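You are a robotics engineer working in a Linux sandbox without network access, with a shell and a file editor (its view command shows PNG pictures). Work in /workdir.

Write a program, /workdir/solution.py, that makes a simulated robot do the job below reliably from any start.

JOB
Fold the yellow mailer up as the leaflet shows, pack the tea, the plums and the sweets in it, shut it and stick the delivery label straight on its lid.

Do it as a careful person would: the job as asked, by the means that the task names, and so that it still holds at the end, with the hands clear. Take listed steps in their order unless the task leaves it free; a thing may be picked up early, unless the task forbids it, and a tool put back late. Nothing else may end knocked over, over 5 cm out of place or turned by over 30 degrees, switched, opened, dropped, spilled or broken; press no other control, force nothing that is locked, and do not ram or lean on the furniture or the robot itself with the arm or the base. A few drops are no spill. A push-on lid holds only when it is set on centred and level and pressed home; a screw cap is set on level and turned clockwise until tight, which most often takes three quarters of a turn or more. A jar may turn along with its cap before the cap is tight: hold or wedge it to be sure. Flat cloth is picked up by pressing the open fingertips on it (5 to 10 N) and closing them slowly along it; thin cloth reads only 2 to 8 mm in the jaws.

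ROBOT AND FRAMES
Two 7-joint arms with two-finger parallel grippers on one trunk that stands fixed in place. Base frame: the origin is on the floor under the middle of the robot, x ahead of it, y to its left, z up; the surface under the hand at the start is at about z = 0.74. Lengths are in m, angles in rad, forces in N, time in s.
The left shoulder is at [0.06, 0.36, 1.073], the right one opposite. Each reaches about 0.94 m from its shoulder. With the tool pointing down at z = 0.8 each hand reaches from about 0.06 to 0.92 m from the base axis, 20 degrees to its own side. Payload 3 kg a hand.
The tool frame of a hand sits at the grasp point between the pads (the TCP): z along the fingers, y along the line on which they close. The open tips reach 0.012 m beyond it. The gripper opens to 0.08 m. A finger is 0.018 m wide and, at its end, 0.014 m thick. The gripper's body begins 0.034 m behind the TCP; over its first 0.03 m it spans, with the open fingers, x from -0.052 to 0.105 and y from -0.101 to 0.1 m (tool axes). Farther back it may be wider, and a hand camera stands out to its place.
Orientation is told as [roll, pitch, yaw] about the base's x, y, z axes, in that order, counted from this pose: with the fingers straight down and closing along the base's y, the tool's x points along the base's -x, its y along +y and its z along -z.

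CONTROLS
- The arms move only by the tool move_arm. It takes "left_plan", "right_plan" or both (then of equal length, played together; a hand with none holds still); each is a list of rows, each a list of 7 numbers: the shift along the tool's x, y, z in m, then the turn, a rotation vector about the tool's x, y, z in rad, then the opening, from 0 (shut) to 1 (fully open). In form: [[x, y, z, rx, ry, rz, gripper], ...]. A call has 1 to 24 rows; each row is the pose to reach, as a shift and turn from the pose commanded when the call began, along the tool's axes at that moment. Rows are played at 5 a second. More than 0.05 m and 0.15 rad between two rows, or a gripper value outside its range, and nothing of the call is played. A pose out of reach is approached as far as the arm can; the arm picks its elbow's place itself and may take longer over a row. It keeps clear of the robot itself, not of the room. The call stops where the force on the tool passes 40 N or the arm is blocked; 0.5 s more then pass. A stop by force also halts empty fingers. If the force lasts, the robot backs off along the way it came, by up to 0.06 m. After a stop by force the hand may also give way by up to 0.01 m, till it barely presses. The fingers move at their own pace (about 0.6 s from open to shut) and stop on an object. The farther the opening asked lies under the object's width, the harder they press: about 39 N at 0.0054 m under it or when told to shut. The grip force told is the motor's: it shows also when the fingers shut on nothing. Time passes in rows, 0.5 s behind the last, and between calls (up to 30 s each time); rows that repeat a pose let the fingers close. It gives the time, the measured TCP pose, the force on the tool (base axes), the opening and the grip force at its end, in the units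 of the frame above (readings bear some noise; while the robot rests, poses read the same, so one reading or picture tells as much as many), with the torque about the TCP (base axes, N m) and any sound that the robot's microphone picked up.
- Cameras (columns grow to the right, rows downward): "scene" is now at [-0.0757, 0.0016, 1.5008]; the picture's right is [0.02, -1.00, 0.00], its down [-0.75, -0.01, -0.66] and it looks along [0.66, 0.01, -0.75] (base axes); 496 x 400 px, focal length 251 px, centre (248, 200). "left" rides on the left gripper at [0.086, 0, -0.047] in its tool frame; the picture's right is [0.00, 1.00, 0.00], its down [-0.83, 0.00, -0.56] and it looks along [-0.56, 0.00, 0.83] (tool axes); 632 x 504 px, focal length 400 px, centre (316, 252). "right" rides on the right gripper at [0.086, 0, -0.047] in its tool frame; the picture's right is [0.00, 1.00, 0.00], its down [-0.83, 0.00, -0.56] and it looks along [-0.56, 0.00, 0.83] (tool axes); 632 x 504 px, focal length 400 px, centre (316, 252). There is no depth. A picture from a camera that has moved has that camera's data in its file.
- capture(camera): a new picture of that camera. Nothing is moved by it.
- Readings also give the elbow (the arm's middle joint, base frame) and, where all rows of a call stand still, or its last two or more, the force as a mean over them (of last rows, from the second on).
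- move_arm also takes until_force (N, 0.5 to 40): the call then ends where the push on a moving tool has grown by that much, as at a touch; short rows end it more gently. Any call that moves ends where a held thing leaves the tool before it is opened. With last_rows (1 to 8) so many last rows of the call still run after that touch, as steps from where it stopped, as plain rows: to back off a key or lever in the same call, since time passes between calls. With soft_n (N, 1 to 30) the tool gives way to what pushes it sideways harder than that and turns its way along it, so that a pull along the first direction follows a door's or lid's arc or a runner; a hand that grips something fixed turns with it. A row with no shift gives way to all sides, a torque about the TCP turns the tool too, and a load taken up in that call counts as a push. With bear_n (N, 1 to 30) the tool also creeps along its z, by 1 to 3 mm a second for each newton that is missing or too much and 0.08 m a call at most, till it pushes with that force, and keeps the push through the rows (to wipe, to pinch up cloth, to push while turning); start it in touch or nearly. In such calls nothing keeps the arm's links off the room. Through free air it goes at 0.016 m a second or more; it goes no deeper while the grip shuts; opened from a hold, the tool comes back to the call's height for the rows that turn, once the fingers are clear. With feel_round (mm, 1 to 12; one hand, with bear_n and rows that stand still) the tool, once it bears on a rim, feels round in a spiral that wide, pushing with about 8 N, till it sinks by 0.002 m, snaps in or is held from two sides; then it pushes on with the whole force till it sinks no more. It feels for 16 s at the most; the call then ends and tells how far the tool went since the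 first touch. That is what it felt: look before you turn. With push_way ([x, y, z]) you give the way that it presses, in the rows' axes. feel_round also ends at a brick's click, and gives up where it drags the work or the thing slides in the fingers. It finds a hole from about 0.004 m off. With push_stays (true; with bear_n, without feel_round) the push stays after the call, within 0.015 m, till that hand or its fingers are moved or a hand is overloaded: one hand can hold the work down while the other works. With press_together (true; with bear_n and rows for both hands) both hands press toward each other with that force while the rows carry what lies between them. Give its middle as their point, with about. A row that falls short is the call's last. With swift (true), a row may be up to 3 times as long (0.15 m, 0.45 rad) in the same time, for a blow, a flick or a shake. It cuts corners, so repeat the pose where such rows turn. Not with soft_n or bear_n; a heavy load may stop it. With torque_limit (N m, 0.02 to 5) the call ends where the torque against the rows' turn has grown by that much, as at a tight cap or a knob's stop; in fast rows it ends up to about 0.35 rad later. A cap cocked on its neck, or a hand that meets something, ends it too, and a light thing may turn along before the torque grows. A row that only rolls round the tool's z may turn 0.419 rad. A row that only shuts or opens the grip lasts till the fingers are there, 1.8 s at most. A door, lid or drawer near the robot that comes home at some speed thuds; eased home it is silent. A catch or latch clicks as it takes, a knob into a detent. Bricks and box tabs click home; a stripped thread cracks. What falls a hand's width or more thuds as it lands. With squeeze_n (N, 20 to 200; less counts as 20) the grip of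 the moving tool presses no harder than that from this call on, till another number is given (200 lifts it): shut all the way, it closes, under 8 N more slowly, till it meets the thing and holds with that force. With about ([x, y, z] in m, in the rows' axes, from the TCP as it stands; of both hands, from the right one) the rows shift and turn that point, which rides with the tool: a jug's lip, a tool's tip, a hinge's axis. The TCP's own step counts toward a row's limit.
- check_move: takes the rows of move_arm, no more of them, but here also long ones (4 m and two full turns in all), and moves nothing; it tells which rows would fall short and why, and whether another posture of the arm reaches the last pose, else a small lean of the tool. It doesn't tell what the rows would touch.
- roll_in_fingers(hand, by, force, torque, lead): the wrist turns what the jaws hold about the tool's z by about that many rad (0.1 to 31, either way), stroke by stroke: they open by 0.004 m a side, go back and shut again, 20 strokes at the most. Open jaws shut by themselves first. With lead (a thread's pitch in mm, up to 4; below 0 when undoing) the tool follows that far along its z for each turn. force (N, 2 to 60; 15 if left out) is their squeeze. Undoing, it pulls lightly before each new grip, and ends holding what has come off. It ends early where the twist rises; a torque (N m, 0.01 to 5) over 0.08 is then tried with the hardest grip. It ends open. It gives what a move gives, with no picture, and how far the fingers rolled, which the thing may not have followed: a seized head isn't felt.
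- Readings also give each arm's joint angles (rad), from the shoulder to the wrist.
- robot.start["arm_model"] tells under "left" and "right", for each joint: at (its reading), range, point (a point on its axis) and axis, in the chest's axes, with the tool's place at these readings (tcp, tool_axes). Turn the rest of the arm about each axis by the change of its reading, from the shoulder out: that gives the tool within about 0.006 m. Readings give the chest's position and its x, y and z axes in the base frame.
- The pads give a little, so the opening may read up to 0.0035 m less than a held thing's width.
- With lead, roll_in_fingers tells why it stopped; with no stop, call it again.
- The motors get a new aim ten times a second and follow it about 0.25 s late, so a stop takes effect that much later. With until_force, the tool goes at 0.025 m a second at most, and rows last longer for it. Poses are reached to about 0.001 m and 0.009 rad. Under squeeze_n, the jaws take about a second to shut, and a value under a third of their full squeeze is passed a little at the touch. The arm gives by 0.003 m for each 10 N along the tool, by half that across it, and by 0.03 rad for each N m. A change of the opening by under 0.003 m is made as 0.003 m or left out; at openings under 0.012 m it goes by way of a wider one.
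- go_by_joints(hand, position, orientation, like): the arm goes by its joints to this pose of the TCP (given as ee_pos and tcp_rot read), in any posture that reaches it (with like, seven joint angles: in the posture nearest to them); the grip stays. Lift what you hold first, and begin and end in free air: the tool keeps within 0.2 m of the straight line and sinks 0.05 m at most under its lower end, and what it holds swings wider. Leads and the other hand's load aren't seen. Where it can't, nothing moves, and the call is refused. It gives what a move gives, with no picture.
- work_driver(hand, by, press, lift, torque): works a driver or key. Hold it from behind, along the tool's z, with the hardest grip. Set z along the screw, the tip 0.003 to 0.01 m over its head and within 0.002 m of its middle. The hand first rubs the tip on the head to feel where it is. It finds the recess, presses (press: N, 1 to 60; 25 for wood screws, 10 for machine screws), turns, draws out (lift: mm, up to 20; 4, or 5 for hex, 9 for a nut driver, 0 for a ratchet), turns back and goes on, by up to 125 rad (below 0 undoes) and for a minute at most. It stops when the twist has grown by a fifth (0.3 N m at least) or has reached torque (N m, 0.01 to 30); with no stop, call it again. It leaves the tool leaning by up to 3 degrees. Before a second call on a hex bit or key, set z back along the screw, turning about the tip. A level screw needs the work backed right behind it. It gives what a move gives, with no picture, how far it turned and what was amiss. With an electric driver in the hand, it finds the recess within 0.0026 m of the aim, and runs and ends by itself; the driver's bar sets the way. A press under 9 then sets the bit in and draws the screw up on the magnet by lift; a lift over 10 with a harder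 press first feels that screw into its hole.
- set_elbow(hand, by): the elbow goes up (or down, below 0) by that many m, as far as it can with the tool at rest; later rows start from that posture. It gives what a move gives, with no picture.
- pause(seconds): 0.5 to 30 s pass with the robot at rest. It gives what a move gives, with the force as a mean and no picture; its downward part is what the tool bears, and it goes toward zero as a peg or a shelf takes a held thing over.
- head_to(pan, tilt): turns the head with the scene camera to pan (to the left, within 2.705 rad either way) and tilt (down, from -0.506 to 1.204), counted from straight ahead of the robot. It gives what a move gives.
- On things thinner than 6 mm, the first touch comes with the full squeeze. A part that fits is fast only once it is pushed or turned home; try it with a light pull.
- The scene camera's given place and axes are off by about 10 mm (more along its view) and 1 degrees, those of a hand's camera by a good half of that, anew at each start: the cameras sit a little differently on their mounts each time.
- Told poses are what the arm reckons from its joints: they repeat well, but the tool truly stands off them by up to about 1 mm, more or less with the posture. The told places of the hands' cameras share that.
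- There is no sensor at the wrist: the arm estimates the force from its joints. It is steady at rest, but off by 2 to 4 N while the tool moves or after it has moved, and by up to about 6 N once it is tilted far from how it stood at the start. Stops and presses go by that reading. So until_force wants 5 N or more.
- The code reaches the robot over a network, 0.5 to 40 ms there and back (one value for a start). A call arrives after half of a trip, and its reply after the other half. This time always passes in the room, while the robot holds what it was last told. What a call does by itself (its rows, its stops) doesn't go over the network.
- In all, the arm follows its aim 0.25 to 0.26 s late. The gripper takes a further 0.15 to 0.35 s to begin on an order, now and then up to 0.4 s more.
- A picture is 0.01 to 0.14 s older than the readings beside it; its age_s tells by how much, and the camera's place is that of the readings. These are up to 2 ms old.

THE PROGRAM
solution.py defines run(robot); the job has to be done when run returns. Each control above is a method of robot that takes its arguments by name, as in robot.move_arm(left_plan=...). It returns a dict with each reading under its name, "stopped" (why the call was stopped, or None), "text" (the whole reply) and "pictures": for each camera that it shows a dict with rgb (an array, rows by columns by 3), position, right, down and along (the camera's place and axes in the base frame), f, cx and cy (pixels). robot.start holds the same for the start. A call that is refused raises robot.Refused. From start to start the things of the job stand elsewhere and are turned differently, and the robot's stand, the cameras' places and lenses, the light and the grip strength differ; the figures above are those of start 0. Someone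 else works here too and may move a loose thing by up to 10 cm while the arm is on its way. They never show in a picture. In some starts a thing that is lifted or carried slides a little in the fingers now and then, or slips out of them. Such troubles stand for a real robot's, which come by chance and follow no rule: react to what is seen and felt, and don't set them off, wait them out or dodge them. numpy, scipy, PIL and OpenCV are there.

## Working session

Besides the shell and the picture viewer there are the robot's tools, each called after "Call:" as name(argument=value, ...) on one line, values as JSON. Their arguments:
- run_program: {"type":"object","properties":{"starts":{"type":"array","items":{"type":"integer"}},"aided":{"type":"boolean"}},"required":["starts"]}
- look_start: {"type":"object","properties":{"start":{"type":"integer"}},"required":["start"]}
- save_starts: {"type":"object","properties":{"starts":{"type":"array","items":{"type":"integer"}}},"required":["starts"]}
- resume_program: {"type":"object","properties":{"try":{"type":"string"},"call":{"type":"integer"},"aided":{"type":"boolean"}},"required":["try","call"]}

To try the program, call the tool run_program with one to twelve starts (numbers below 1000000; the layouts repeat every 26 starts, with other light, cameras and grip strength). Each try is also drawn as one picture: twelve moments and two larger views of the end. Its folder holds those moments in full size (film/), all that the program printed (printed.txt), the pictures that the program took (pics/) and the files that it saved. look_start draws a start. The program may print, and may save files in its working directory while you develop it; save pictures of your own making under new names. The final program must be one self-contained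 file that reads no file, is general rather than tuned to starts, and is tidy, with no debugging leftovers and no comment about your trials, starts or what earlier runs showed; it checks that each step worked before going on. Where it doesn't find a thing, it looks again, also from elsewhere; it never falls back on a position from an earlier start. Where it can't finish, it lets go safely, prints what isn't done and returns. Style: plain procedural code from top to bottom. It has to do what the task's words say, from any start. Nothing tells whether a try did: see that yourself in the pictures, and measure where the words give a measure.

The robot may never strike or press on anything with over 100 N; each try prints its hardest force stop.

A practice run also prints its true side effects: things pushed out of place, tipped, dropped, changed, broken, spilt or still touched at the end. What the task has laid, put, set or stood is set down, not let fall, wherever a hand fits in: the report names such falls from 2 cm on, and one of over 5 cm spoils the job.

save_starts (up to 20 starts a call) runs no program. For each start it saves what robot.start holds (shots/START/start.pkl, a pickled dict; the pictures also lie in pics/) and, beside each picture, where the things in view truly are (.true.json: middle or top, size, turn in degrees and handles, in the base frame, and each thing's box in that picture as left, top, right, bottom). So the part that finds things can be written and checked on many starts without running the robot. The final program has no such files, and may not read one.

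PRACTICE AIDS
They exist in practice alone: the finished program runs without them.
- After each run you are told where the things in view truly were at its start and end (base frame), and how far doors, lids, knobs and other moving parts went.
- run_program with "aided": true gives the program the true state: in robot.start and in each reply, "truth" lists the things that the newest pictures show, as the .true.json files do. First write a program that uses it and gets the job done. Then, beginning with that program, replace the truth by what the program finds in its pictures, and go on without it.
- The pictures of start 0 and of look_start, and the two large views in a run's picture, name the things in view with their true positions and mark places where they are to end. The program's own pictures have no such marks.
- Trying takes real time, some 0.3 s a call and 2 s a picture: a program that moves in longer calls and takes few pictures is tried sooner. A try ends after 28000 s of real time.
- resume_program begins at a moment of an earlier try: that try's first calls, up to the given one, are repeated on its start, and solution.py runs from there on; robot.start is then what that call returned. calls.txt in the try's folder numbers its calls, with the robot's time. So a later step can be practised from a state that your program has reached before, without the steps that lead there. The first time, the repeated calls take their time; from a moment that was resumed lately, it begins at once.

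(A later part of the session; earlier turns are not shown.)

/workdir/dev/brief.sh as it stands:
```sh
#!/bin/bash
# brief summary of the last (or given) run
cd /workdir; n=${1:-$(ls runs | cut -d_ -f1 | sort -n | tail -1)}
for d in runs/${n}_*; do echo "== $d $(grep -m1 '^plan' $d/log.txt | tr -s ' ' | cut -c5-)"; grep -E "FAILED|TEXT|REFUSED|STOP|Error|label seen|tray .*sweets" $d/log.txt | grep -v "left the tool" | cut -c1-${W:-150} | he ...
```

Call:
run_program(starts=[29,42,44,49,30,43,50], aided=true)

```text
start 29: the program ran to its end; ended at 988 s after 542 calls; force stops 1, the hardest at 50 N; side effects: none; picture: runs/078_start29/film.png
truly, at the start (base frame, m): yellow mailer middle [0.382, 0.125, 0.741], turned -122.0 degrees; tea middle [0.569, 0.54, 0.752], turned 124.0 degrees; yellow mailer inside top [0.385, 0.123, 0.743], turned -122.0 degrees; plums middle [0.309, 0.339, 0.751], turned 44.0 degrees; sweets middle [0.428, 0.414, 0.749], turned 96.0 degrees; delivery label middle [0.412, -0.296, 0.815], turned -99.0 degrees; yellow mailer tuck flap middle [0.6, -0.012, 0.741], turned to -0.0 degrees (shut 90.0, open 0.0); yellow mailer lid middle [0.53, 0.032, 0.741], turned to -0.0 degrees (shut 90.0, open 0.0); leaflet middle [0.838, 0.005, 0.873], turned -109.0 degrees; yellow mailer left lid wing middle [0.589, 0.124, 0.741], turned to 0.0 degrees (shut 90.0, open 0.0); yellow mailer back wall middle [0.457, 0.078, 0.741], turned to -0.0 degrees (shut 90.0, open 0.0); yellow mailer right lid wing middle [0.472, -0.061, 0.741], turned to 0.0 degrees (shut 90.0, open 0.0); yellow mailer left back ear middle [0.52, 0.181, 0.741], turned to 0.0 degrees (shut 90.0, open 0.0); yellow mailer right back ear middle [0.391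, -0.023, 0.741], turned to 0.0 degrees (shut 90.0, open 0.0); yellow mailer left inner wall middle [0.487, 0.291, 0.741], turned to 0.0 degrees (shut 90.0, open 0.0); yellow mailer left outer wall middle [0.451, 0.234, 0.741], turned to -0.0 degrees (shut 90.0, open 0.0)
truly, at the end (base frame, m): delivery label middle [0.545, 0.16, 0.802], turned -107.0 degrees; yellow mailer left wall top middle [0.583, 0.269, 0.803], turned to 79.1 degrees (shut 90.0, open 0.0); yellow mailer right wall top middle [0.527, 0.087, 0.802], turned to 91.1 degrees (shut 90.0, open 0.0); yellow mailer left outer wall middle [0.584, 0.272, 0.772], turned to 89.6 degrees (shut 90.0, open 0.0); yellow mailer left lid wing middle [0.581, 0.26, 0.778], turned to 91.7 degrees (shut 90.0, open 0.0); yellow mailer left inner wall middle [0.582, 0.265, 0.774], turned to 100.1 degrees (shut 90.0, open 0.0); yellow mailer right outer wall middle [0.526, 0.084, 0.772], turned to 89.6 degrees (shut 90.0, open 0.0); yellow mailer right lid wing middle [0.531, 0.097, 0.778], turned to 96.2 degrees (shut 90.0, open 0.0); yellow mailer right inner wall middle [0.528, 0.09, 0.772], turned to 88.2 degrees (shut 90.0, open 0.0); yellow mailer lid middle [0.556, 0.177, 0.8], turned to 91.5 degrees (shut 90.0, open 0.0); yellow mailer front wall middle [0.5, 0.195, 0.772], turned to 89.4 degrees (shut 90.0, open 0.0); yellow mailer tuck flap middle [0.503, 0.194, 0.771], turned to 88.1 degrees (shut 90.0, open 0.0); label feeder middle [0.455, -0.303, 0.777], turned -99.0 degrees; yellow mailer back wall middle [0.609, 0.161, 0.772], turned to 90.9 degrees (shut 90.0, open 0.0)
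truly, parts that move: yellow mailer tuck flap turns from 90 (shut) to 0 (open) degrees: -0 at the start, -0 to 112.7 on the way, 88.1 at the end; yellow mailer lid turns from 90 (shut) to 0 (open) degrees: -0 at the start, -6.9 to 91.5 on the way, 91.5 at the end; yellow mailer left lid wing turns from 90 (shut) to 0 (open) degrees: 0 at the start, 0 to 165.3 on the way, 91.7 at the end; yellow mailer back wall turns from 90 (shut) to 0 (open) degrees: -0 at the start, -0 to 92.4 on the way, 90.9 at the end; yellow mailer right lid wing turns from 90 (shut) to 0 (open) degrees: 0 at the start, 0 to 170.6 on the way, 96.2 at the end; yellow mailer left back ear turns from 90 (shut) to 0 (open) degrees: 0 at the start, 0 to 162.5 on the way, 89.5 at the end; yellow mailer right back ear turns from 90 (shut) to 0 (open) degrees: 0 at the start, 0 to 162.3 on the way, 89.5 at the end; yellow mailer left inner wall turns from 90 (shut) to 0 (open) degrees: 0 at the start, 0 to 140.1 on the way, 100.1 at the end
Once more, as stopped in row 9 (left hand): the force on the tool passed its limit at 50 N (the readings are from after the stop); the commanded pose is now the measured one.
The mailer is folded, packed, shut and labelled.

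start 42: the program ran to its end; ended at 1037 s after 580 calls; force stops 0; side effects: none; picture: runs/078_start42/film.png
truly, at the start (base frame, m): yellow mailer middle [0.401, 0.136, 0.741], turned -110.0 degrees; tea middle [0.562, 0.379, 0.752], turned -129.0 degrees; yellow mailer inside top [0.405, 0.134, 0.743], turned -110.0 degrees; plums middle [0.488, 0.54, 0.751], turned -101.0 degrees; sweets middle [0.373, 0.371, 0.749], turned -26.0 degrees; delivery label middle [0.537, -0.215, 0.815], turned -123.0 degrees; yellow mailer left inner wall middle [0.467, 0.32, 0.741], turned to 0.0 degrees (shut 90.0, open 0.0); yellow mailer left wall top middle [0.456, 0.289, 0.741], turned to 0.0 degrees (shut 90.0, open 0.0); yellow mailer left front ear middle [0.36, 0.278, 0.741], turned to -0.0 degrees (shut 90.0, open 0.0); yellow mailer left outer wall middle [0.444, 0.257, 0.741], turned to -0.0 degrees (shut 90.0, open 0.0); yellow mailer right lid wing middle [0.53, -0.026, 0.741], turned to 0.0 degrees (shut 90.0, open 0.0); yellow mailer tuck flap middle [0.644, 0.049, 0.741], turned to -0.0 degrees (shut 90.0, open 0.0); yellow mailer left back ear middle [0.523, 0.22, 0.741], turned to 0.0 degrees (shut 90.0, open 0.0); yellow mailer lid middle [0.566, 0.077, 0.741], turned to -0.0 degrees (shut 90.0, open 0.0); yellow mailer right back ear middle [0.443, -0.007, 0.741], turned to 0.0 degrees (shut 90.0, open 0.0); yellow mailer back wall middle [0.484, 0.106, 0.741], turned to -0.0 degrees (shut 90.0, open 0.0)
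truly, at the end (base frame, m): delivery label middle [0.522, 0.198, 0.802], turned -104.0 degrees; yellow mailer right wall top middle [0.508, 0.124, 0.802], turned to 91.6 degrees (shut 90.0, open 0.0); yellow mailer left wall top middle [0.554, 0.309, 0.803], turned to 90.2 degrees (shut 90.0, open 0.0); yellow mailer right outer wall middle [0.507, 0.121, 0.772], turned to 89.6 degrees (shut 90.0, open 0.0); yellow mailer left outer wall middle [0.555, 0.312, 0.772], turned to 89.5 degrees (shut 90.0, open 0.0); yellow mailer right lid wing middle [0.511, 0.133, 0.778], turned to 94.1 degrees (shut 90.0, open 0.0); yellow mailer right inner wall middle [0.509, 0.128, 0.772], turned to 87.7 degrees (shut 90.0, open 0.0); yellow mailer left lid wing middle [0.552, 0.299, 0.778], turned to 93.0 degrees (shut 90.0, open 0.0); yellow mailer left inner wall middle [0.553, 0.305, 0.772], turned to 89.2 degrees (shut 90.0, open 0.0); yellow mailer lid middle [0.531, 0.216, 0.8], turned to 91.5 degrees (shut 90.0, open 0.0); yellow mailer front wall middle [0.475, 0.23, 0.772], turned to 89.4 degrees (shut 90.0, open 0.0); yellow mailer tuck flap middle [0.478, 0.23, 0.771], turned to 88.1 degrees (shut 90.0, open 0.0); yellow mailer back wall middle [0.586, 0.203, 0.772], turned to 90.9 degrees (shut 90.0, open 0.0); label feeder middle [0.573, -0.238, 0.777], turned -123.0 degrees
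truly, parts that move: yellow mailer left inner wall turns from 90 (shut) to 0 (open) degrees: 0 at the start, -2.9 to 117.5 on the way, 89.2 at the end; yellow mailer left wall top turns from 90 (shut) to 0 (open) degrees: 0 at the start, -0.3 to 91.5 on the way, 90.2 at the end; yellow mailer left front ear turns from 90 (shut) to 0 (open) degrees: -0 at the start, -0 to 162.2 on the way, 89.5 at the end; yellow mailer left outer wall turns from 90 (shut) to 0 (open) degrees: -0 at the start, -1.4 to 90.4 on the way, 89.5 at the end; yellow mailer right lid wing turns from 90 (shut) to 0 (open) degrees: 0 at the start, 0 to 166.2 on the way, 94.1 at the end; yellow mailer tuck flap turns from 90 (shut) to 0 (open) degrees: -0 at the start, -0 to 114.9 on the way, 88.1 at the end; yellow mailer left back ear turns from 90 (shut) to 0 (open) degrees: 0 at the start, 0 to 162.4 on the way, 90 at the end; yellow mailer lid turns from 90 (shut) to 0 (open) degrees: -0 at the start, -6.9 to 91.5 on the way, 91.5 at the end
Once more, as the tabs did not click home.
The mailer is folded, packed, shut and labelled.

start 44: the program ran to its end; ended at 1073 s after 594 calls; force stops 0; side effects: none; picture: runs/078_start44/film.png
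truly, at the start (base frame, m): yellow mailer middle [0.451, -0.092, 0.741], turned -7.0 degrees; tea middle [0.604, 0.25, 0.752], turned -108.0 degrees; yellow mailer inside top [0.451, -0.088, 0.743], turned -7.0 degrees; plums middle [0.384, 0.438, 0.751], turned -92.0 degrees; sweets middle [0.307, 0.25, 0.749], turned -113.0 degrees; delivery label middle [0.57, -0.345, 0.815], turned -116.0 degrees; yellow mailer tuck flap middle [0.481, 0.163, 0.741], turned to -0.0 degrees (shut 90.0, open 0.0); yellow mailer lid middle [0.471, 0.081, 0.741], turned to -0.0 degrees (shut 90.0, open 0.0); yellow mailer right lid wing middle [0.58, 0.069, 0.741], turned to 0.0 degrees (shut 90.0, open 0.0); yellow mailer left lid wing middle [0.363, 0.095, 0.741], turned to 0.0 degrees (shut 90.0, open 0.0); label feeder middle [0.608, -0.364, 0.777], turned -116.0 degrees; yellow mailer back wall middle [0.461, -0.005, 0.741], turned to -0.0 degrees (shut 90.0, open 0.0); yellow mailer right front ear middle [0.56, -0.192, 0.741], turned to -0.0 degrees (shut 90.0, open 0.0); yellow mailer right inner wall middle [0.646, -0.115, 0.741], turned to 0.0 degrees (shut 90.0, open 0.0); yellow mailer right wall top middle [0.613, -0.111, 0.741], turned to 0.0 degrees (shut 90.0, open 0.0); yellow mailer right back ear middle [0.581, -0.02, 0.741], turned to 0.0 degrees (shut 90.0, open 0.0)
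truly, at the end (base frame, m): delivery label middle [0.553, 0.121, 0.802], turned -90.0 degrees; yellow mailer right wall top middle [0.557, 0.047, 0.802], turned to 92.3 degrees (shut 90.0, open 0.0); yellow mailer left wall top middle [0.556, 0.237, 0.803], turned to 89.0 degrees (shut 90.0, open 0.0); yellow mailer right outer wall middle [0.557, 0.043, 0.772], turned to 89.6 degrees (shut 90.0, open 0.0); yellow mailer left outer wall middle [0.556, 0.24, 0.772], turned to 89.5 degrees (shut 90.0, open 0.0); yellow mailer right lid wing middle [0.558, 0.056, 0.778], turned to 93.5 degrees (shut 90.0, open 0.0); yellow mailer left lid wing middle [0.557, 0.228, 0.778], turned to 92.4 degrees (shut 90.0, open 0.0); yellow mailer right inner wall middle [0.557, 0.05, 0.772], turned to 87.0 degrees (shut 90.0, open 0.0); yellow mailer left inner wall middle [0.556, 0.233, 0.773], turned to 90.4 degrees (shut 90.0, open 0.0); yellow mailer lid middle [0.557, 0.142, 0.8], turned to 91.5 degrees (shut 90.0, open 0.0); yellow mailer front wall middle [0.499, 0.141, 0.772], turned to 89.4 degrees (shut 90.0, open 0.0); yellow mailer tuck flap middle [0.502, 0.141, 0.771], turned to 88.1 degrees (shut 90.0, open 0.0); yellow mailer back wall middle [0.613, 0.142, 0.772], turned to 90.9 degrees (shut 90.0, open 0.0); label feeder middle [0.608, -0.364, 0.777], turned -116.0 degrees
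truly, parts that move: yellow mailer tuck flap turns from 90 (shut) to 0 (open) degrees: -0 at the start, -0 to 116.5 on the way, 88.1 at the end; yellow mailer lid turns from 90 (shut) to 0 (open) degrees: -0 at the start, -6.5 to 91.5 on the way, 91.5 at the end; yellow mailer right lid wing turns from 90 (shut) to 0 (open) degrees: 0 at the start, 0 to 164.2 on the way, 93.5 at the end; yellow mailer left lid wing turns from 90 (shut) to 0 (open) degrees: 0 at the start, 0 to 164.1 on the way, 92.4 at the end; yellow mailer back wall turns from 90 (shut) to 0 (open) degrees: -0 at the start, -0 to 92.4 on the way, 90.9 at the end; yellow mailer right front ear turns from 90 (shut) to 0 (open) degrees: -0 at the start, -0 to 159.2 on the way, 89.5 at the end; yellow mailer right inner wall turns from 90 (shut) to 0 (open) degrees: 0 at the start, 0 to 140.9 on the way, 87 at the end; yellow mailer right wall top turns from 90 (shut) to 0 (open) degrees: 0 at the start, -0.3 to 93.5 on the way, 92.3 at the end
Once more, as the tabs did not click home.
The mailer is folded, packed, shut and labelled.

start 49: the program ran to its end; ended at 958 s after 532 calls; force stops 0; side effects: none; picture: runs/078_start49/film.png
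truly, at the start (base frame, m): yellow mailer middle [0.539, 0.122, 0.741], turned -74.0 degrees; tea middle [0.6, 0.364, 0.752], turned 102.0 degrees; yellow mailer inside top [0.542, 0.123, 0.743], turned -74.0 degrees; plums middle [0.543, 0.462, 0.751], turned 142.0 degrees; sweets middle [0.754, 0.51, 0.749], turned -38.0 degrees; delivery label middle [0.69, -0.155, 0.815], turned -58.0 degrees; yellow mailer right outer wall middle [0.574, -0.002, 0.741], turned to -0.0 degrees (shut 90.0, open 0.0); yellow mailer right wall top middle [0.584, -0.034, 0.741], turned to 0.0 degrees (shut 90.0, open 0.0); yellow mailer right inner wall middle [0.593, -0.066, 0.741], turned to 0.0 degrees (shut 90.0, open 0.0); yellow mailer right back ear middle [0.655, 0.03, 0.741], turned to 0.0 degrees (shut 90.0, open 0.0); yellow mailer right front ear middle [0.488, -0.017, 0.741], turned to -0.0 degrees (shut 90.0, open 0.0); yellow mailer left inner wall middle [0.485, 0.311, 0.741], turned to 0.0 degrees (shut 90.0, open 0.0); label feeder middle [0.727, -0.132, 0.777], turned -58.0 degrees; yellow mailer left wall top middle [0.494, 0.279, 0.741], turned to 0.0 degrees (shut 90.0, open 0.0); yellow mailer back wall middle [0.623, 0.146, 0.741], turned to -0.0 degrees (shut 90.0, open 0.0); yellow mailer front wall middle [0.454, 0.098, 0.741], turned to 0.0 degrees (shut 90.0, open 0.0)
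truly, at the end (base frame, m): delivery label middle [0.514, 0.123, 0.802], turned -115.0 degrees; yellow mailer right wall top middle [0.487, 0.053, 0.802], turned to 92.2 degrees (shut 90.0, open 0.0); yellow mailer left wall top middle [0.568, 0.225, 0.803], turned to 90.3 degrees (shut 90.0, open 0.0); yellow mailer right outer wall middle [0.486, 0.05, 0.772], turned to 89.6 degrees (shut 90.0, open 0.0); yellow mailer left outer wall middle [0.569, 0.228, 0.772], turned to 89.5 degrees (shut 90.0, open 0.0); yellow mailer right lid wing middle [0.492, 0.062, 0.778], turned to 95.6 degrees (shut 90.0, open 0.0); yellow mailer right inner wall middle [0.489, 0.056, 0.772], turned to 87.1 degrees (shut 90.0, open 0.0); yellow mailer left lid wing middle [0.565, 0.217, 0.778], turned to 91.3 degrees (shut 90.0, open 0.0); yellow mailer left inner wall middle [0.566, 0.221, 0.772], turned to 89.1 degrees (shut 90.0, open 0.0); yellow mailer lid middle [0.528, 0.139, 0.8], turned to 91.4 degrees (shut 90.0, open 0.0); yellow mailer front wall middle [0.475, 0.163, 0.772], turned to 89.4 degrees (shut 90.0, open 0.0); yellow mailer tuck flap middle [0.478, 0.162, 0.771], turned to 88.2 degrees (shut 90.0, open 0.0); yellow mailer back wall middle [0.579, 0.115, 0.772], turned to 91.0 degrees (shut 90.0, open 0.0); label feeder middle [0.727, -0.132, 0.777], turned -58.0 degrees; leaflet middle [0.928, 0.227, 0.873], turned -83.0 degrees
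truly, parts that move: yellow mailer right outer wall turns from 90 (shut) to 0 (open) degrees: -0 at the start, -0 to 90.5 on the way, 89.6 at the end; yellow mailer right wall top turns from 90 (shut) to 0 (open) degrees: 0 at the start, -0.3 to 93.5 on the way, 92.2 at the end; yellow mailer right inner wall turns from 90 (shut) to 0 (open) degrees: 0 at the start, 0 to 139.1 on the way, 87.1 at the end; yellow mailer right back ear turns from 90 (shut) to 0 (open) degrees: 0 at the start, 0 to 161.3 on the way, 89.5 at the end; yellow mailer right front ear turns from 90 (shut) to 0 (open) degrees: -0 at the start, -0 to 159.7 on the way, 89.5 at the end; yellow mailer left inner wall turns from 90 (shut) to 0 (open) degrees: 0 at the start, 0 to 140.6 on the way, 89.1 at the end; yellow mailer left wall top turns from 90 (shut) to 0 (open) degrees: 0 at the start, -0.3 to 91.7 on the way, 90.3 at the end; yellow mailer back wall turns from 90 (shut) to 0 (open) degrees: -0 at the start, -0 to 92.4 on the way, 91 at the end
The mailer is folded, packed, shut and labelled.

start 30: the program ran to its end; ended at 1048 s after 589 calls; force stops 1, the hardest at 42 N; side effects: none; picture: runs/078_start30/film.png
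truly, at the start (base frame, m): yellow mailer middle [0.381, 0.141, 0.741], turned -100.0 degrees; tea middle [0.581, 0.484, 0.752], turned 65.0 degrees; yellow mailer inside top [0.385, 0.14, 0.743], turned -100.0 degrees; plums middle [0.619, 0.298, 0.751], turned -51.0 degrees; sweets middle [0.444, 0.474, 0.749], turned 31.0 degrees; delivery label middle [0.479, -0.214, 0.815], turned -125.0 degrees; yellow mailer right lid wing middle [0.535, 0.002, 0.741], turned to 0.0 degrees (shut 90.0, open 0.0); yellow mailer lid middle [0.553, 0.11, 0.741], turned to -0.0 degrees (shut 90.0, open 0.0); yellow mailer right back ear middle [0.446, 0.007, 0.741], turned to 0.0 degrees (shut 90.0, open 0.0); yellow mailer back wall middle [0.468, 0.125, 0.741], turned to -0.0 degrees (shut 90.0, open 0.0); yellow mailer left inner wall middle [0.416, 0.334, 0.741], turned to 0.0 degrees (shut 90.0, open 0.0); yellow mailer tuck flap middle [0.635, 0.096, 0.741], turned to -0.0 degrees (shut 90.0, open 0.0); yellow mailer left wall top middle [0.41, 0.301, 0.741], turned to 0.0 degrees (shut 90.0, open 0.0); yellow mailer left outer wall middle [0.404, 0.268, 0.741], turned to -0.0 degrees (shut 90.0, open 0.0); yellow mailer right outer wall middle [0.359, 0.014, 0.741], turned to -0.0 degrees (shut 90.0, open 0.0); yellow mailer left back ear middle [0.488, 0.244, 0.741], turned to 0.0 degrees (shut 90.0, open 0.0)
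truly, at the end (base frame, m): delivery label middle [0.519, 0.228, 0.802], turned -118.0 degrees; yellow mailer right wall top middle [0.487, 0.158, 0.802], turned to 91.9 degrees (shut 90.0, open 0.0); yellow mailer left wall top middle [0.577, 0.326, 0.803], turned to 80.8 degrees (shut 90.0, open 0.0); yellow mailer right outer wall middle [0.486, 0.155, 0.772], turned to 89.6 degrees (shut 90.0, open 0.0); yellow mailer right lid wing middle [0.493, 0.166, 0.778], turned to 95.6 degrees (shut 90.0, open 0.0); yellow mailer left outer wall middle [0.579, 0.329, 0.772], turned to 89.6 degrees (shut 90.0, open 0.0); yellow mailer right inner wall middle [0.489, 0.161, 0.772], turned to 87.4 degrees (shut 90.0, open 0.0); yellow mailer left lid wing middle [0.573, 0.317, 0.778], turned to 92.8 degrees (shut 90.0, open 0.0); yellow mailer left inner wall middle [0.575, 0.322, 0.774], turned to 98.5 degrees (shut 90.0, open 0.0); yellow mailer lid middle [0.533, 0.241, 0.8], turned to 91.4 degrees (shut 90.0, open 0.0); yellow mailer front wall middle [0.481, 0.269, 0.772], turned to 89.4 degrees (shut 90.0, open 0.0); yellow mailer tuck flap middle [0.484, 0.267, 0.771], turned to 88.2 degrees (shut 90.0, open 0.0); yellow mailer back wall middle [0.583, 0.215, 0.772], turned to 91.0 degrees (shut 90.0, open 0.0); label feeder middle [0.514, -0.239, 0.777], turned -125.0 degrees
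truly, parts that move: yellow mailer right lid wing turns from 90 (shut) to 0 (open) degrees: 0 at the start, 0 to 171.6 on the way, 95.6 at the end; yellow mailer lid turns from 90 (shut) to 0 (open) degrees: -0 at the start, -7 to 91.5 on the way, 91.4 at the end; yellow mailer right back ear turns from 90 (shut) to 0 (open) degrees: 0 at the start, 0 to 162.4 on the way, 89.5 at the end; yellow mailer back wall turns from 90 (shut) to 0 (open) degrees: -0 at the start, -0 to 92.4 on the way, 91 at the end; yellow mailer left inner wall turns from 90 (shut) to 0 (open) degrees: 0 at the start, 0 to 140.8 on the way, 98.5 at the end; yellow mailer tuck flap turns from 90 (shut) to 0 (open) degrees: -0 at the start, -0 to 116.7 on the way, 88.2 at the end; yellow mailer left wall top turns from 90 (shut) to 0 (open) degrees: 0 at the start, -0.3 to 81.1 on the way, 80.8 at the end; yellow mailer left outer wall turns from 90 (shut) to 0 (open) degrees: -0 at the start, -1.2 to 90.5 on the way, 89.6 at the end
Once more, as the carton slipped out of the fingers.
Once more, as stopped in row 5 (left hand): the force on the tool passed its limit at 42 N (the readings are from after the stop); the commanded pose is now the measured one.
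The mailer is folded, packed, shut and labelled.

start 43: the program ran to its end; ended at 484 s after 300 calls; force stops 0; side effects: none; picture: runs/078_start43/film.png
truly, at the start (base frame, m): yellow mailer middle [0.4, 0.154, 0.741], turned -102.0 degrees; tea middle [0.542, 0.491, 0.752], turned -177.0 degrees; yellow mailer inside top [0.404, 0.153, 0.743], turned -102.0 degrees; plums middle [0.387, 0.509, 0.751], turned 171.0 degrees; sweets middle [0.637, 0.387, 0.749], turned -130.0 degrees; delivery label middle [0.423, -0.104, 0.815], turned -121.0 degrees; yellow mailer right outer wall middle [0.374, 0.028, 0.741], turned to -0.0 degrees (shut 90.0, open 0.0); yellow mailer right back ear middle [0.461, 0.019, 0.741], turned to 0.0 degrees (shut 90.0, open 0.0); yellow mailer right wall top middle [0.367, -0.006, 0.741], turned to 0.0 degrees (shut 90.0, open 0.0); yellow mailer right inner wall middle [0.361, -0.038, 0.741], turned to 0.0 degrees (shut 90.0, open 0.0); label feeder middle [0.459, -0.127, 0.777], turned -121.0 degrees; yellow mailer right front ear middle [0.291, 0.053, 0.741], turned to -0.0 degrees (shut 90.0, open 0.0); yellow mailer back wall middle [0.486, 0.136, 0.741], turned to -0.0 degrees (shut 90.0, open 0.0); yellow mailer right lid wing middle [0.549, 0.012, 0.741], turned to 0.0 degrees (shut 90.0, open 0.0); yellow mailer front wall middle [0.314, 0.172, 0.741], turned to 0.0 degrees (shut 90.0, open 0.0); yellow mailer lid middle [0.571, 0.119, 0.741], turned to -0.0 degrees (shut 90.0, open 0.0)
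truly, at the end (base frame, m): yellow mailer middle [0.445, 0.326, 0.741], turned -114.0 degrees; tea middle [0.673, 0.501, 0.752], turned -177.0 degrees; yellow mailer inside top [0.448, 0.324, 0.743], turned -114.0 degrees; plums middle [0.383, 0.608, 0.751], turned 171.0 degrees; sweets middle [0.786, 0.511, 0.749], turned -129.0 degrees; delivery label middle [0.423, -0.104, 0.815], turned -121.0 degrees; yellow mailer right lid wing middle [0.499, 0.181, 0.847], turned to 1.4 degrees (shut 90.0, open 0.0); yellow mailer left lid wing middle [0.59, 0.38, 0.847], turned to 0.1 degrees (shut 90.0, open 0.0); yellow mailer right inner wall middle [0.364, 0.147, 0.742], turned to 0.1 degrees (shut 90.0, open 0.0); yellow mailer right front ear middle [0.366, 0.255, 0.777], turned to 84.7 degrees (shut 90.0, open 0.0); yellow mailer left inner wall middle [0.526, 0.505, 0.742], turned to 0.2 degrees (shut 90.0, open 0.0); yellow mailer right back ear middle [0.448, 0.218, 0.779], turned to 84.5 degrees (shut 90.0, open 0.0); yellow mailer right wall top middle [0.377, 0.178, 0.742], turned to -0.2 degrees (shut 90.0, open 0.0); yellow mailer left front ear middle [0.447, 0.433, 0.777], turned to 82.1 degrees (shut 90.0, open 0.0); yellow mailer left wall top middle [0.512, 0.474, 0.742], turned to -0.3 degrees (shut 90.0, open 0.0); yellow mailer left back ear middle [0.529, 0.395, 0.779], turned to 83.0 degrees (shut 90.0, open 0.0)
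truly, parts that move: yellow mailer right outer wall turns from 90 (shut) to 0 (open) degrees: -0 at the start, -0 to 1.9 on the way, 0 at the end; yellow mailer right back ear turns from 90 (shut) to 0 (open) degrees: 0 at the start, 0 to 158 on the way, 84.5 at the end; yellow mailer right wall top turns from 90 (shut) to 0 (open) degrees: 0 at the start, -0.2 to 0 on the way, -0.2 at the end; yellow mailer right inner wall turns from 90 (shut) to 0 (open) degrees: 0 at the start, 0 to 0.3 on the way, 0.1 at the end; yellow mailer right front ear turns from 90 (shut) to 0 (open) degrees: -0 at the start, -0 to 158.2 on the way, 84.7 at the end; yellow mailer back wall turns from 90 (shut) to 0 (open) degrees: -0 at the start, -0 to 81.7 on the way, 63.6 at the end; yellow mailer right lid wing turns from 90 (shut) to 0 (open) degrees: 0 at the start, 0 to 5.6 on the way, 1.4 at the end; yellow mailer front wall turns from 90 (shut) to 0 (open) degrees: 0 at the start, 0 to 128.6 on the way, 71.9 at the end
Once more, as it found no way there; nothing moved.
Once more, as it found no way there; nothing moved.
Once more, as it found no way there; nothing moved.
Once more, as it found no way there; nothing moved.
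Not done: folding the side walls and all that follows it, as it found no way there; nothing moved.

start 50: the program ran to its end; ended at 992 s after 558 calls; force stops 0; side effects: none; picture: runs/078_start50/film.png
truly, at the start (base frame, m): yellow mailer middle [0.565, -0.158, 0.741], turned 109.0 degrees; tea middle [0.815, 0.336, 0.752], turned 160.0 degrees; yellow mailer inside top [0.562, -0.16, 0.743], turned 109.0 degrees; plums middle [0.65, 0.196, 0.751], turned 94.0 degrees; sweets middle [0.627, 0.314, 0.749], turned -113.0 degrees; delivery label middle [0.735, -0.409, 0.815], turned -111.0 degrees; yellow mailer left outer wall middle [0.607, -0.28, 0.741], turned to -0.0 degrees (shut 90.0, open 0.0); yellow mailer back wall middle [0.482, -0.187, 0.741], turned to -0.0 degrees (shut 90.0, open 0.0); yellow mailer front wall middle [0.648, -0.13, 0.741], turned to 0.0 degrees (shut 90.0, open 0.0); yellow mailer left back ear middle [0.522, -0.3, 0.741], turned to 0.0 degrees (shut 90.0, open 0.0); yellow mailer left front ear middle [0.686, -0.244, 0.741], turned to -0.0 degrees (shut 90.0, open 0.0); yellow mailer left wall top middle [0.618, -0.312, 0.741], turned to 0.0 degrees (shut 90.0, open 0.0); yellow mailer left inner wall middle [0.629, -0.344, 0.741], turned to 0.0 degrees (shut 90.0, open 0.0); yellow mailer right outer wall middle [0.524, -0.036, 0.741], turned to -0.0 degrees (shut 90.0, open 0.0); yellow mailer lid middle [0.4, -0.215, 0.741], turned to -0.0 degrees (shut 90.0, open 0.0); yellow mailer left lid wing middle [0.435, -0.319, 0.741], turned to 0.0 degrees (shut 90.0, open 0.0)
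truly, at the end (base frame, m): delivery label middle [0.547, -0.06, 0.802], turned -91.0 degrees; yellow mailer right wall top middle [0.537, -0.138, 0.802], turned to 91.8 degrees (shut 90.0, open 0.0); yellow mailer left wall top middle [0.542, 0.052, 0.803], turned to 90.1 degrees (shut 90.0, open 0.0); yellow mailer right outer wall middle [0.537, -0.141, 0.772], turned to 89.6 degrees (shut 90.0, open 0.0); yellow mailer right lid wing middle [0.538, -0.128, 0.778], turned to 93.5 degrees (shut 90.0, open 0.0); yellow mailer left outer wall middle [0.542, 0.056, 0.772], turned to 89.5 degrees (shut 90.0, open 0.0); yellow mailer right inner wall middle [0.537, -0.134, 0.772], turned to 87.6 degrees (shut 90.0, open 0.0); yellow mailer left lid wing middle [0.542, 0.044, 0.778], turned to 90.9 degrees (shut 90.0, open 0.0); yellow mailer left inner wall middle [0.542, 0.049, 0.773], turned to 89.3 degrees (shut 90.0, open 0.0); yellow mailer lid middle [0.54, -0.043, 0.8], turned to 91.5 degrees (shut 90.0, open 0.0); yellow mailer front wall middle [0.482, -0.041, 0.772], turned to 89.4 degrees (shut 90.0, open 0.0); yellow mailer tuck flap middle [0.485, -0.041, 0.771], turned to 88.1 degrees (shut 90.0, open 0.0); yellow mailer back wall middle [0.597, -0.044, 0.772], turned to 90.9 degrees (shut 90.0, open 0.0); label feeder middle [0.775, -0.424, 0.777], turned -111.0 degrees
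truly, parts that move: yellow mailer left outer wall turns from 90 (shut) to 0 (open) degrees: -0 at the start, -0 to 90.6 on the way, 89.5 at the end; yellow mailer back wall turns from 90 (shut) to 0 (open) degrees: -0 at the start, -0 to 92.4 on the way, 90.9 at the end; yellow mailer front wall turns from 90 (shut) to 0 (open) degrees: 0 at the start, 0 to 128.6 on the way, 89.4 at the end; yellow mailer left back ear turns from 90 (shut) to 0 (open) degrees: 0 at the start, 0 to 161.3 on the way, 90 at the end; yellow mailer left front ear turns from 90 (shut) to 0 (open) degrees: -0 at the start, -0 to 160.4 on the way, 89.5 at the end; yellow mailer left wall top turns from 90 (shut) to 0 (open) degrees: 0 at the start, -0.3 to 91.5 on the way, 90.1 at the end; yellow mailer left inner wall turns from 90 (shut) to 0 (open) degrees: 0 at the start, 0 to 140.8 on the way, 89.3 at the end; yellow mailer right outer wall turns from 90 (shut) to 0 (open) degrees: -0 at the start, -0.5 to 90.5 on the way, 89.6 at the end
The mailer is folded, packed, shut and labelled.
```

```bash
cd /workdir && cp -r dev/src dev/src_078 && N=12 dev/brief.sh 078; tail -40 runs/078_start43/log.txt | cut -c1-220
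```

```text
== runs/078_start29  4.93 1 -1 [ 0.339 0.09 -90. ] [ 0.435 0.12 -90. ] [ 0.555 0.18 -108. ]
   TEXT 54 left hand out of reach, approached as far as the arm can: row 2 (row 2: the arm would meet the robot's body; short by 0.025 m and 0.0 rad)
   STOP 90 stopped in row 9 (left hand): the force on the tool passed its limit at 50 N (the readings are from after the 
   FAILED raise_front_wall () stopped in row 9 (left hand): the force on the tool passed its limit at 50 N (the readings are from after the stop); the
    tray tea[-49, 2, 15] plums[51, 5, 14] sweets[2, 3, 12]
   label seen [20.  -5.3] [61.  80.5] 0.0
   label seen [19.7 -5. ] [61.5 81. ] 0.0
t987 c542 DONE sticking the label on
== runs/078_start30  7.24 1 -1 [ 0.391 0.12 -90. ] [ 0.465 0.18 -84. ] [ 0.54 0.24 -114. ]
   FAILED crease_back_wall () the carton slipped out of the fingers
   STOP 124 stopped in row 5 (left hand): the force on the tool passed its limit at 42 N (the readings are from after the 
   FAILED raise_front_wall () stopped in row 5 (left hand): the force on the tool passed its limit at 42 N (the readings are from after the stop); the
    tray tea[-51, 5, 15] plums[54, 3, 14] sweets[2, 2, 12]
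   label seen [18.5 -5.5] [80. 60.] 90.0
   label seen [18.5 -5.5] [80. 60.] 90.0
t1047 c589 DONE sticking the label on
== runs/078_start42  7.78 1 1 [ 0.388 0.12 -90. ] [ 0.435 0.16 -90. ] [ 0.525 0.22 -102. ]
   FAILED fold_side_wall (1,) the tabs did not click home
    tray tea[-52, 3, 15] plums[50, 1, 14] sweets[1, -1, 12]
   TEXT 503 left hand out of reach, approached as far as the arm can: row 8 (row 8: joint 5 at its end (1 is at the shoulder); short by 0.003 m and 0.
   label seen [19.7 -4.8] [61.5 80.5] -0.0
   label seen [19.8 -4.7] [80.5 61.5] 90.0
t1037 c580 DONE sticking the label on
== runs/078_start43  24.96 1 1 [ 0.337 0.21 -90. ] [ 0.45 0.3 -102. ] [ 0.45 0.32 -114. ]
   REFUSED 232 go_by_joints it found no way there; nothing moved
   FAILED fold_side_wall (1,) it found no way there; nothing moved
   REFUSED 247 go_by_joints it found no way there; nothing moved
   FAILED fold_side_wall (1,) it found no way there; nothing moved
   REFUSED 262 go_by_joints it found no way there; nothing moved
   FAILED fold_side_wall (1,) it found no way there; nothing moved
   REFUSED 277 go_by_joints it found no way there; nothing moved
   FAILED fold_side_wall (1,) it found no way there; nothing moved
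   REFUSED 292 go_by_joints it found no way there; nothing moved
   FAILED fold_side_wall (1,) it found no way there; nothing moved
t403 c222 DONE folding the ears in
== runs/078_start44  3.8 -1 -1 [ 0.338 -0.09 -90. ] [ 0.45 -0. -90. ] [ 0.555 0.14 -90. ]
   FAILED fold_side_wall (-1,) the tabs did not click home
    tray tea[-42, 2, 15] sweets[-111, -247, 9]
    tray tea[-42, 2, 15] plums[40, 1, 14] sweets[-111, -247, 9]
    tray tea[-53, 1, 15] plums[51, 0, 14] sweets[1, -1, 12]
   label seen [21.5 -4.3] [81.5 61. ] 90.0
   label seen [21.  -4.5] [81. 61.] 90.0
t1073 c594 DONE sticking the label on
== runs/078_start49  4.51 1 -1 [ 0.438 0.12 -90. ] [ 0.484 0.1 -90. ] [ 0.529 0.14 -114. ]
    tray tea[-49, 2, 15] plums[57, 1, 14] sweets[3, 2, 12]
   label seen [20.5 -6.7] [80.5 62. ] 90.0
   label seen [20.2 -6.8] [61.5 80.5] 0.0
t958 c532 DONE sticking the label on
== runs/078_start50  2.98 -1 -1 [ 0.49 -0.06 -90. ] [ 0.491 -0.06 -90. ] [ 0.521 -0.04 -90. ]
    tray tea[-53, 2, 15] plums[54, 3, 14] sweets[2, 1, 12]
   label seen [17.2  7.5] [61.5 81. ] 0.0
   label seen [17.   7.5] [81. 61.] 90.0
t992 c558 DONE sticking the label on
t347 c191 ear over: M[-3,-0,-1]t1 Rfe=158 front=61 | l[1,-2,24]w80.0 r[1,2,0]w11.5 
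t352 c193 ear rest: M[-3,-0,-1]t0 Rfe=85 | l[1,-2,25]w80.0 r[-1,1,0]w26.0 
t357 c197 LOOK2 fit0.96 at 0.451 0.323 -115 err[-1.1,-1.1,0.5] front=62+2 back=62+0 Rfe=85+1 Rbe=85+1 || 
t357 c197 DONE folding the ears in
t371 c206 LOOK2 fit0.94 at 0.452 0.323 -114 err[-2.1,-1.3,-0.5]  || 
t377 c209 ear 30: M[-2,0,0]t0 Lbe=28 | l[-2,3,0]w75.2 r[7,-1,25]w79.8 
t380 c210 ear 90: M[-3,0,0]t0 back=82 Lbe=94 | l[-2,2,2]w40.5 r[6,-1,25]w79.8 
t381 c211 ear over: M[-3,0,0]t0 back=63 Lbe=163 | l[1,1,1]w40.5 r[6,-1,25]w79.8 
t386 c212 ear rest: M[-3,0,0]t0 Lbe=83 | l[2,2,0]w50.5 r[6,-1,25]w79.8 
t392 c215 ear 30: M[-3,2,-1]t0 Lfe=27 | l[-1,-2,2]w40.3 r[5,-1,25]w79.8 
t394 c216 ear 90: M[-3,-0,0]t1 Lfe=100 | l[-3,3,1]w17.3 r[3,0,23]w79.8 
t396 c217 ear over: M[-3,-0,0]t0 front=64 Lfe=162 | l[-1,3,1]w12.3 r[3,-1,23]w79.8 
t400 c218 ear rest: M[-3,-0,0]t0 Lfe=82 | l[2,1,0]w25.3 r[3,-1,24]w79.8 
t403 c222 LOOK2 fit0.94 at 0.451 0.325 -114 err[-1.7,-1.6,-0.0] front=64+2 back=63+1 Lfe=82+2 Lbe=83+3 || 
t403 c222 DONE folding the ears in
t408 c228 LOOK3 fit0.96 at 0.451 0.324 -114 err[-1.8,-1.4,-0.1]  || 
t413 c231 pinched front: M[-2,-2,0]t0 front=72 | l[1,1,2]w3.0 
   REFUSED 232 go_by_joints it found no way there; nothing moved
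   FAILED fold_side_wall (1,) it found no way there; nothing moved
t413 c233 at failure: M[-2,-1,0]t0 | l[1,1,2]w3.0 r[0,0,1]w79.8 
t423 c243 LOOK3 fit0.96 at 0.449 0.325 -114 err[-1.7,-1.8,-0.1] front=72+3 back=63+0 Rout=0-0 Rinn=0-0 || 
t428 c246 pinched front: M[-2,-0,0]t0 | l[0,3,2]w3.0 
   REFUSED 247 go_by_joints it found no way there; nothing moved
   FAILED fold_side_wall (1,) it found no way there; nothing moved
t428 c248 at failure: M[-2,-0,0]t0 | l[0,3,2]w3.0 r[0,0,1]w79.8 
t438 c258 LOOK3 fit0.96 at 0.448 0.325 -114 err[-1.7,-1.5,-0.2] front=72+3 back=63+0 Rout=0-0 Rinn=0-0 || 
t443 c261 pinched front: M[-2,0,0]t0 | l[0,3,3]w3.0 
   REFUSED 262 go_by_joints it found no way there; nothing moved
   FAILED fold_side_wall (1,) it found no way there; nothing moved
t443 c263 at failure: M[-2,0,0]t0 | l[0,3,3]w3.0 r[0,0,1]w79.8 
t453 c273 LOOK3 fit0.96 at 0.447 0.325 -114 err[-1.2,-1.0,-0.0] front=72+3 back=64+0 Rout=0-0 Rinn=0-0 || 
t459 c276 pinched front: M[-1,1,0]t0 | l[1,3,0]w3.0 
   REFUSED 277 go_by_joints it found no way there; nothing moved
   FAILED fold_side_wall (1,) it found no way there; nothing moved
t459 c278 at failure: M[-1,1,0]t0 | l[1,3,0]w3.0 r[-1,0,1]w79.8 
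t469 c288 LOOK3 fit0.96 at 0.446 0.325 -114 err[-1.0,-1.1,-0.1] front=72+3 back=64+0 Rout=0+0 Rinn=0+2 || 
t474 c291 pinched front: M[-2,-1,0]t0 | l[0,4,0]w3.0 
   REFUSED 292 go_by_joints it found no way there; nothing moved
   FAILED fold_side_wall (1,) it found no way there; nothing moved
t474 c293 at failure: M[-2,-1,0]t0 | l[0,4,0]w3.0 r[1,-1,2]w79.8 
```

```bash
cd /workdir && for s in 29 30; do echo == $s; awk '/DONE folding the side walls/{n++} n==1' runs/078_start$s/log.txt | cut -c1-170 | sed -n '1,60p' | grep -vE "raised|down|bent|under|tipped|flap 42|flap up"; done
```

```text
== 29
t564 c310 DONE folding the side walls
t569 c313 pinched front: M[-0,-1,-0]t1 | r[0,-1,2]w3.1 
t597 c325 up: M[-0,-1,-0]t0 Lbe=88 Linn=35 Lout=77 Ltop=2 Lfe=88 | l[-2,1,-1]w2.7 r[1,-1,6]w2.7 
t607 c329 flap rest: M[-0,-1,-0]t0 Lbe=84 Linn=45 Lout=41 Lfe=84 | l[-1,2,0]w29.9 r[1,-2,6]w3.1 
t611 c333 LOOK2 fit0.96 at 0.558 0.181 -107 err[0.7,-0.1,0.9] Rtop=79+10 Rinn=100-11 Lout=41-1 Linn=45+5 || 
t616 c334 corner: M[0,-1,-1]t0 | l[0,0,0]w59.5 r[-1,-2,5]w3.1 
t619 c335 outer up: M[0,-1,-1]t0 Linn=57 Lout=76 Ltop=5 Lfe=88 | l[0,1,0]w59.5 r[0,-2,5]w3.1 
t622 c336 beside: M[0,-1,-1]t0 Lbe=89 Linn=80 Lout=81 Ltop=10 | l[0,0,2]w59.5 r[1,-2,5]w3.1 
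t623 c337 level: M[0,-1,-1]t0 Lout=90 Lfe=90 | l[-1,1,2]w44.9 r[0,-1,5]w3.1 
t625 c338 t0: M[1,-0,-1]t0 Linn=109 Ltop=12 | l[-1,0,2]w39.8 r[1,-1,5]w3.1 
   STOP 339 stopped in row 6 (left hand): the held thing left the tool; the commanded pose is now the measured one
t627 c340 z30: M[2,-0,-1]t0 Linn=139 | l[0,1,6]w23.8 r[-2,0,1]w3.1 
   STOP 341 stopped in row 4 (left hand): the held thing left the tool; the commanded pose is now the measured one
t636 c346 pinch 0.0940: M[1,-0,-1]t0 Linn=117 Ltop=63 | l[3,0,0]w8.8 r[-3,1,1]w3.1 
t639 c348 out: M[0,-1,-1]t0 Linn=119 Ltop=61 | l[7,0,3]w20.7 r[-5,2,1]w3.1 
t644 c350 rolled: M[1,-0,-1]t0 Linn=100 Ltop=80 | l[-1,2,0]w24.1 r[0,0,1]w3.1 click, click
t654 c359 LOOK3 fit0.96 at 0.557 0.180 -107 err[2.0,-0.3,0.5] Rtop=79+10 Rinn=100-11 Lout=90+1 Ltop=80+9 Linn=100-11 || 
== 30
t629 c359 DONE folding the side walls
t635 c362 pinched front: M[0,-2,-0]t0 | r[2,1,-1]w2.8 
t663 c374 up: M[-0,-1,-0]t0 Linn=37 Ltop=1 Lout=76 Lfe=88 | l[-1,-2,-3]w2.8 r[3,2,0]w2.9 
t672 c378 flap rest: M[0,-2,-0]t0 Linn=46 Lout=42 Lfe=84 | l[0,-2,0]w29.8 r[1,2,-2]w2.9 
t677 c382 LOOK2 fit0.93 at 0.539 0.244 -114 err[2.3,-1.5,1.2] Rtop=79+10 Rinn=100-11 Lout=42-2 Linn=46+4 || 
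t681 c383 corner: M[-1,-3,-1]t0 | l[-3,-3,1]w59.8 r[2,1,-1]w2.9 
t685 c384 outer up: M[-1,-3,-1]t0 Linn=58 Ltop=4 Lout=76 Lfe=88 | l[-2,-3,0]w59.6 r[2,0,-1]w2.9 
t687 c385 beside: M[-1,-3,-1]t0 Linn=81 Ltop=9 Lout=80 Lbe=89 | l[-2,-3,1]w59.8 r[3,1,-2]w2.9 
t688 c386 level: M[0,-2,-1]t0 Lout=90 Lfe=90 | l[-4,-2,3]w45.1 r[4,1,-2]w2.9 
t690 c387 t0: M[0,-2,-1]t0 Linn=110 Ltop=11 | l[-3,0,1]w40.6 r[4,0,-2]w2.9 
   STOP 388 stopped in row 6 (left hand): the held thing left the tool; the commanded pose is now the measured one
t694 c389 z30: M[1,-2,-1]t0 Linn=141 | l[-3,-1,5]w25.0 r[3,1,-2]w2.9 
   STOP 391 stopped in row 3 (left hand): the held thing left the tool; the commanded pose is now the measured one
t702 c395 pinch 0.0949: M[0,-2,-1]t0 Linn=121 Ltop=59 | l[-1,-3,-1]w8.9 r[2,1,-1]w2.9 
t705 c397 out: M[-1,-3,-0]t0 Ltop=57 | l[5,-3,3]w20.5 r[-3,1,-3]w2.9 
t710 c399 rolled: M[0,-2,-1]t0 Linn=98 Ltop=81 | l[-1,-2,0]w24.0 r[2,0,-2]w2.9 click, click
t720 c408 LOOK3 fit0.93 at 0.539 0.243 -114 err[1.4,-0.4,0.2] Rtop=79+10 Rinn=100-11 Lout=90+2 Ltop=81+8 Linn=98-9 || 
```

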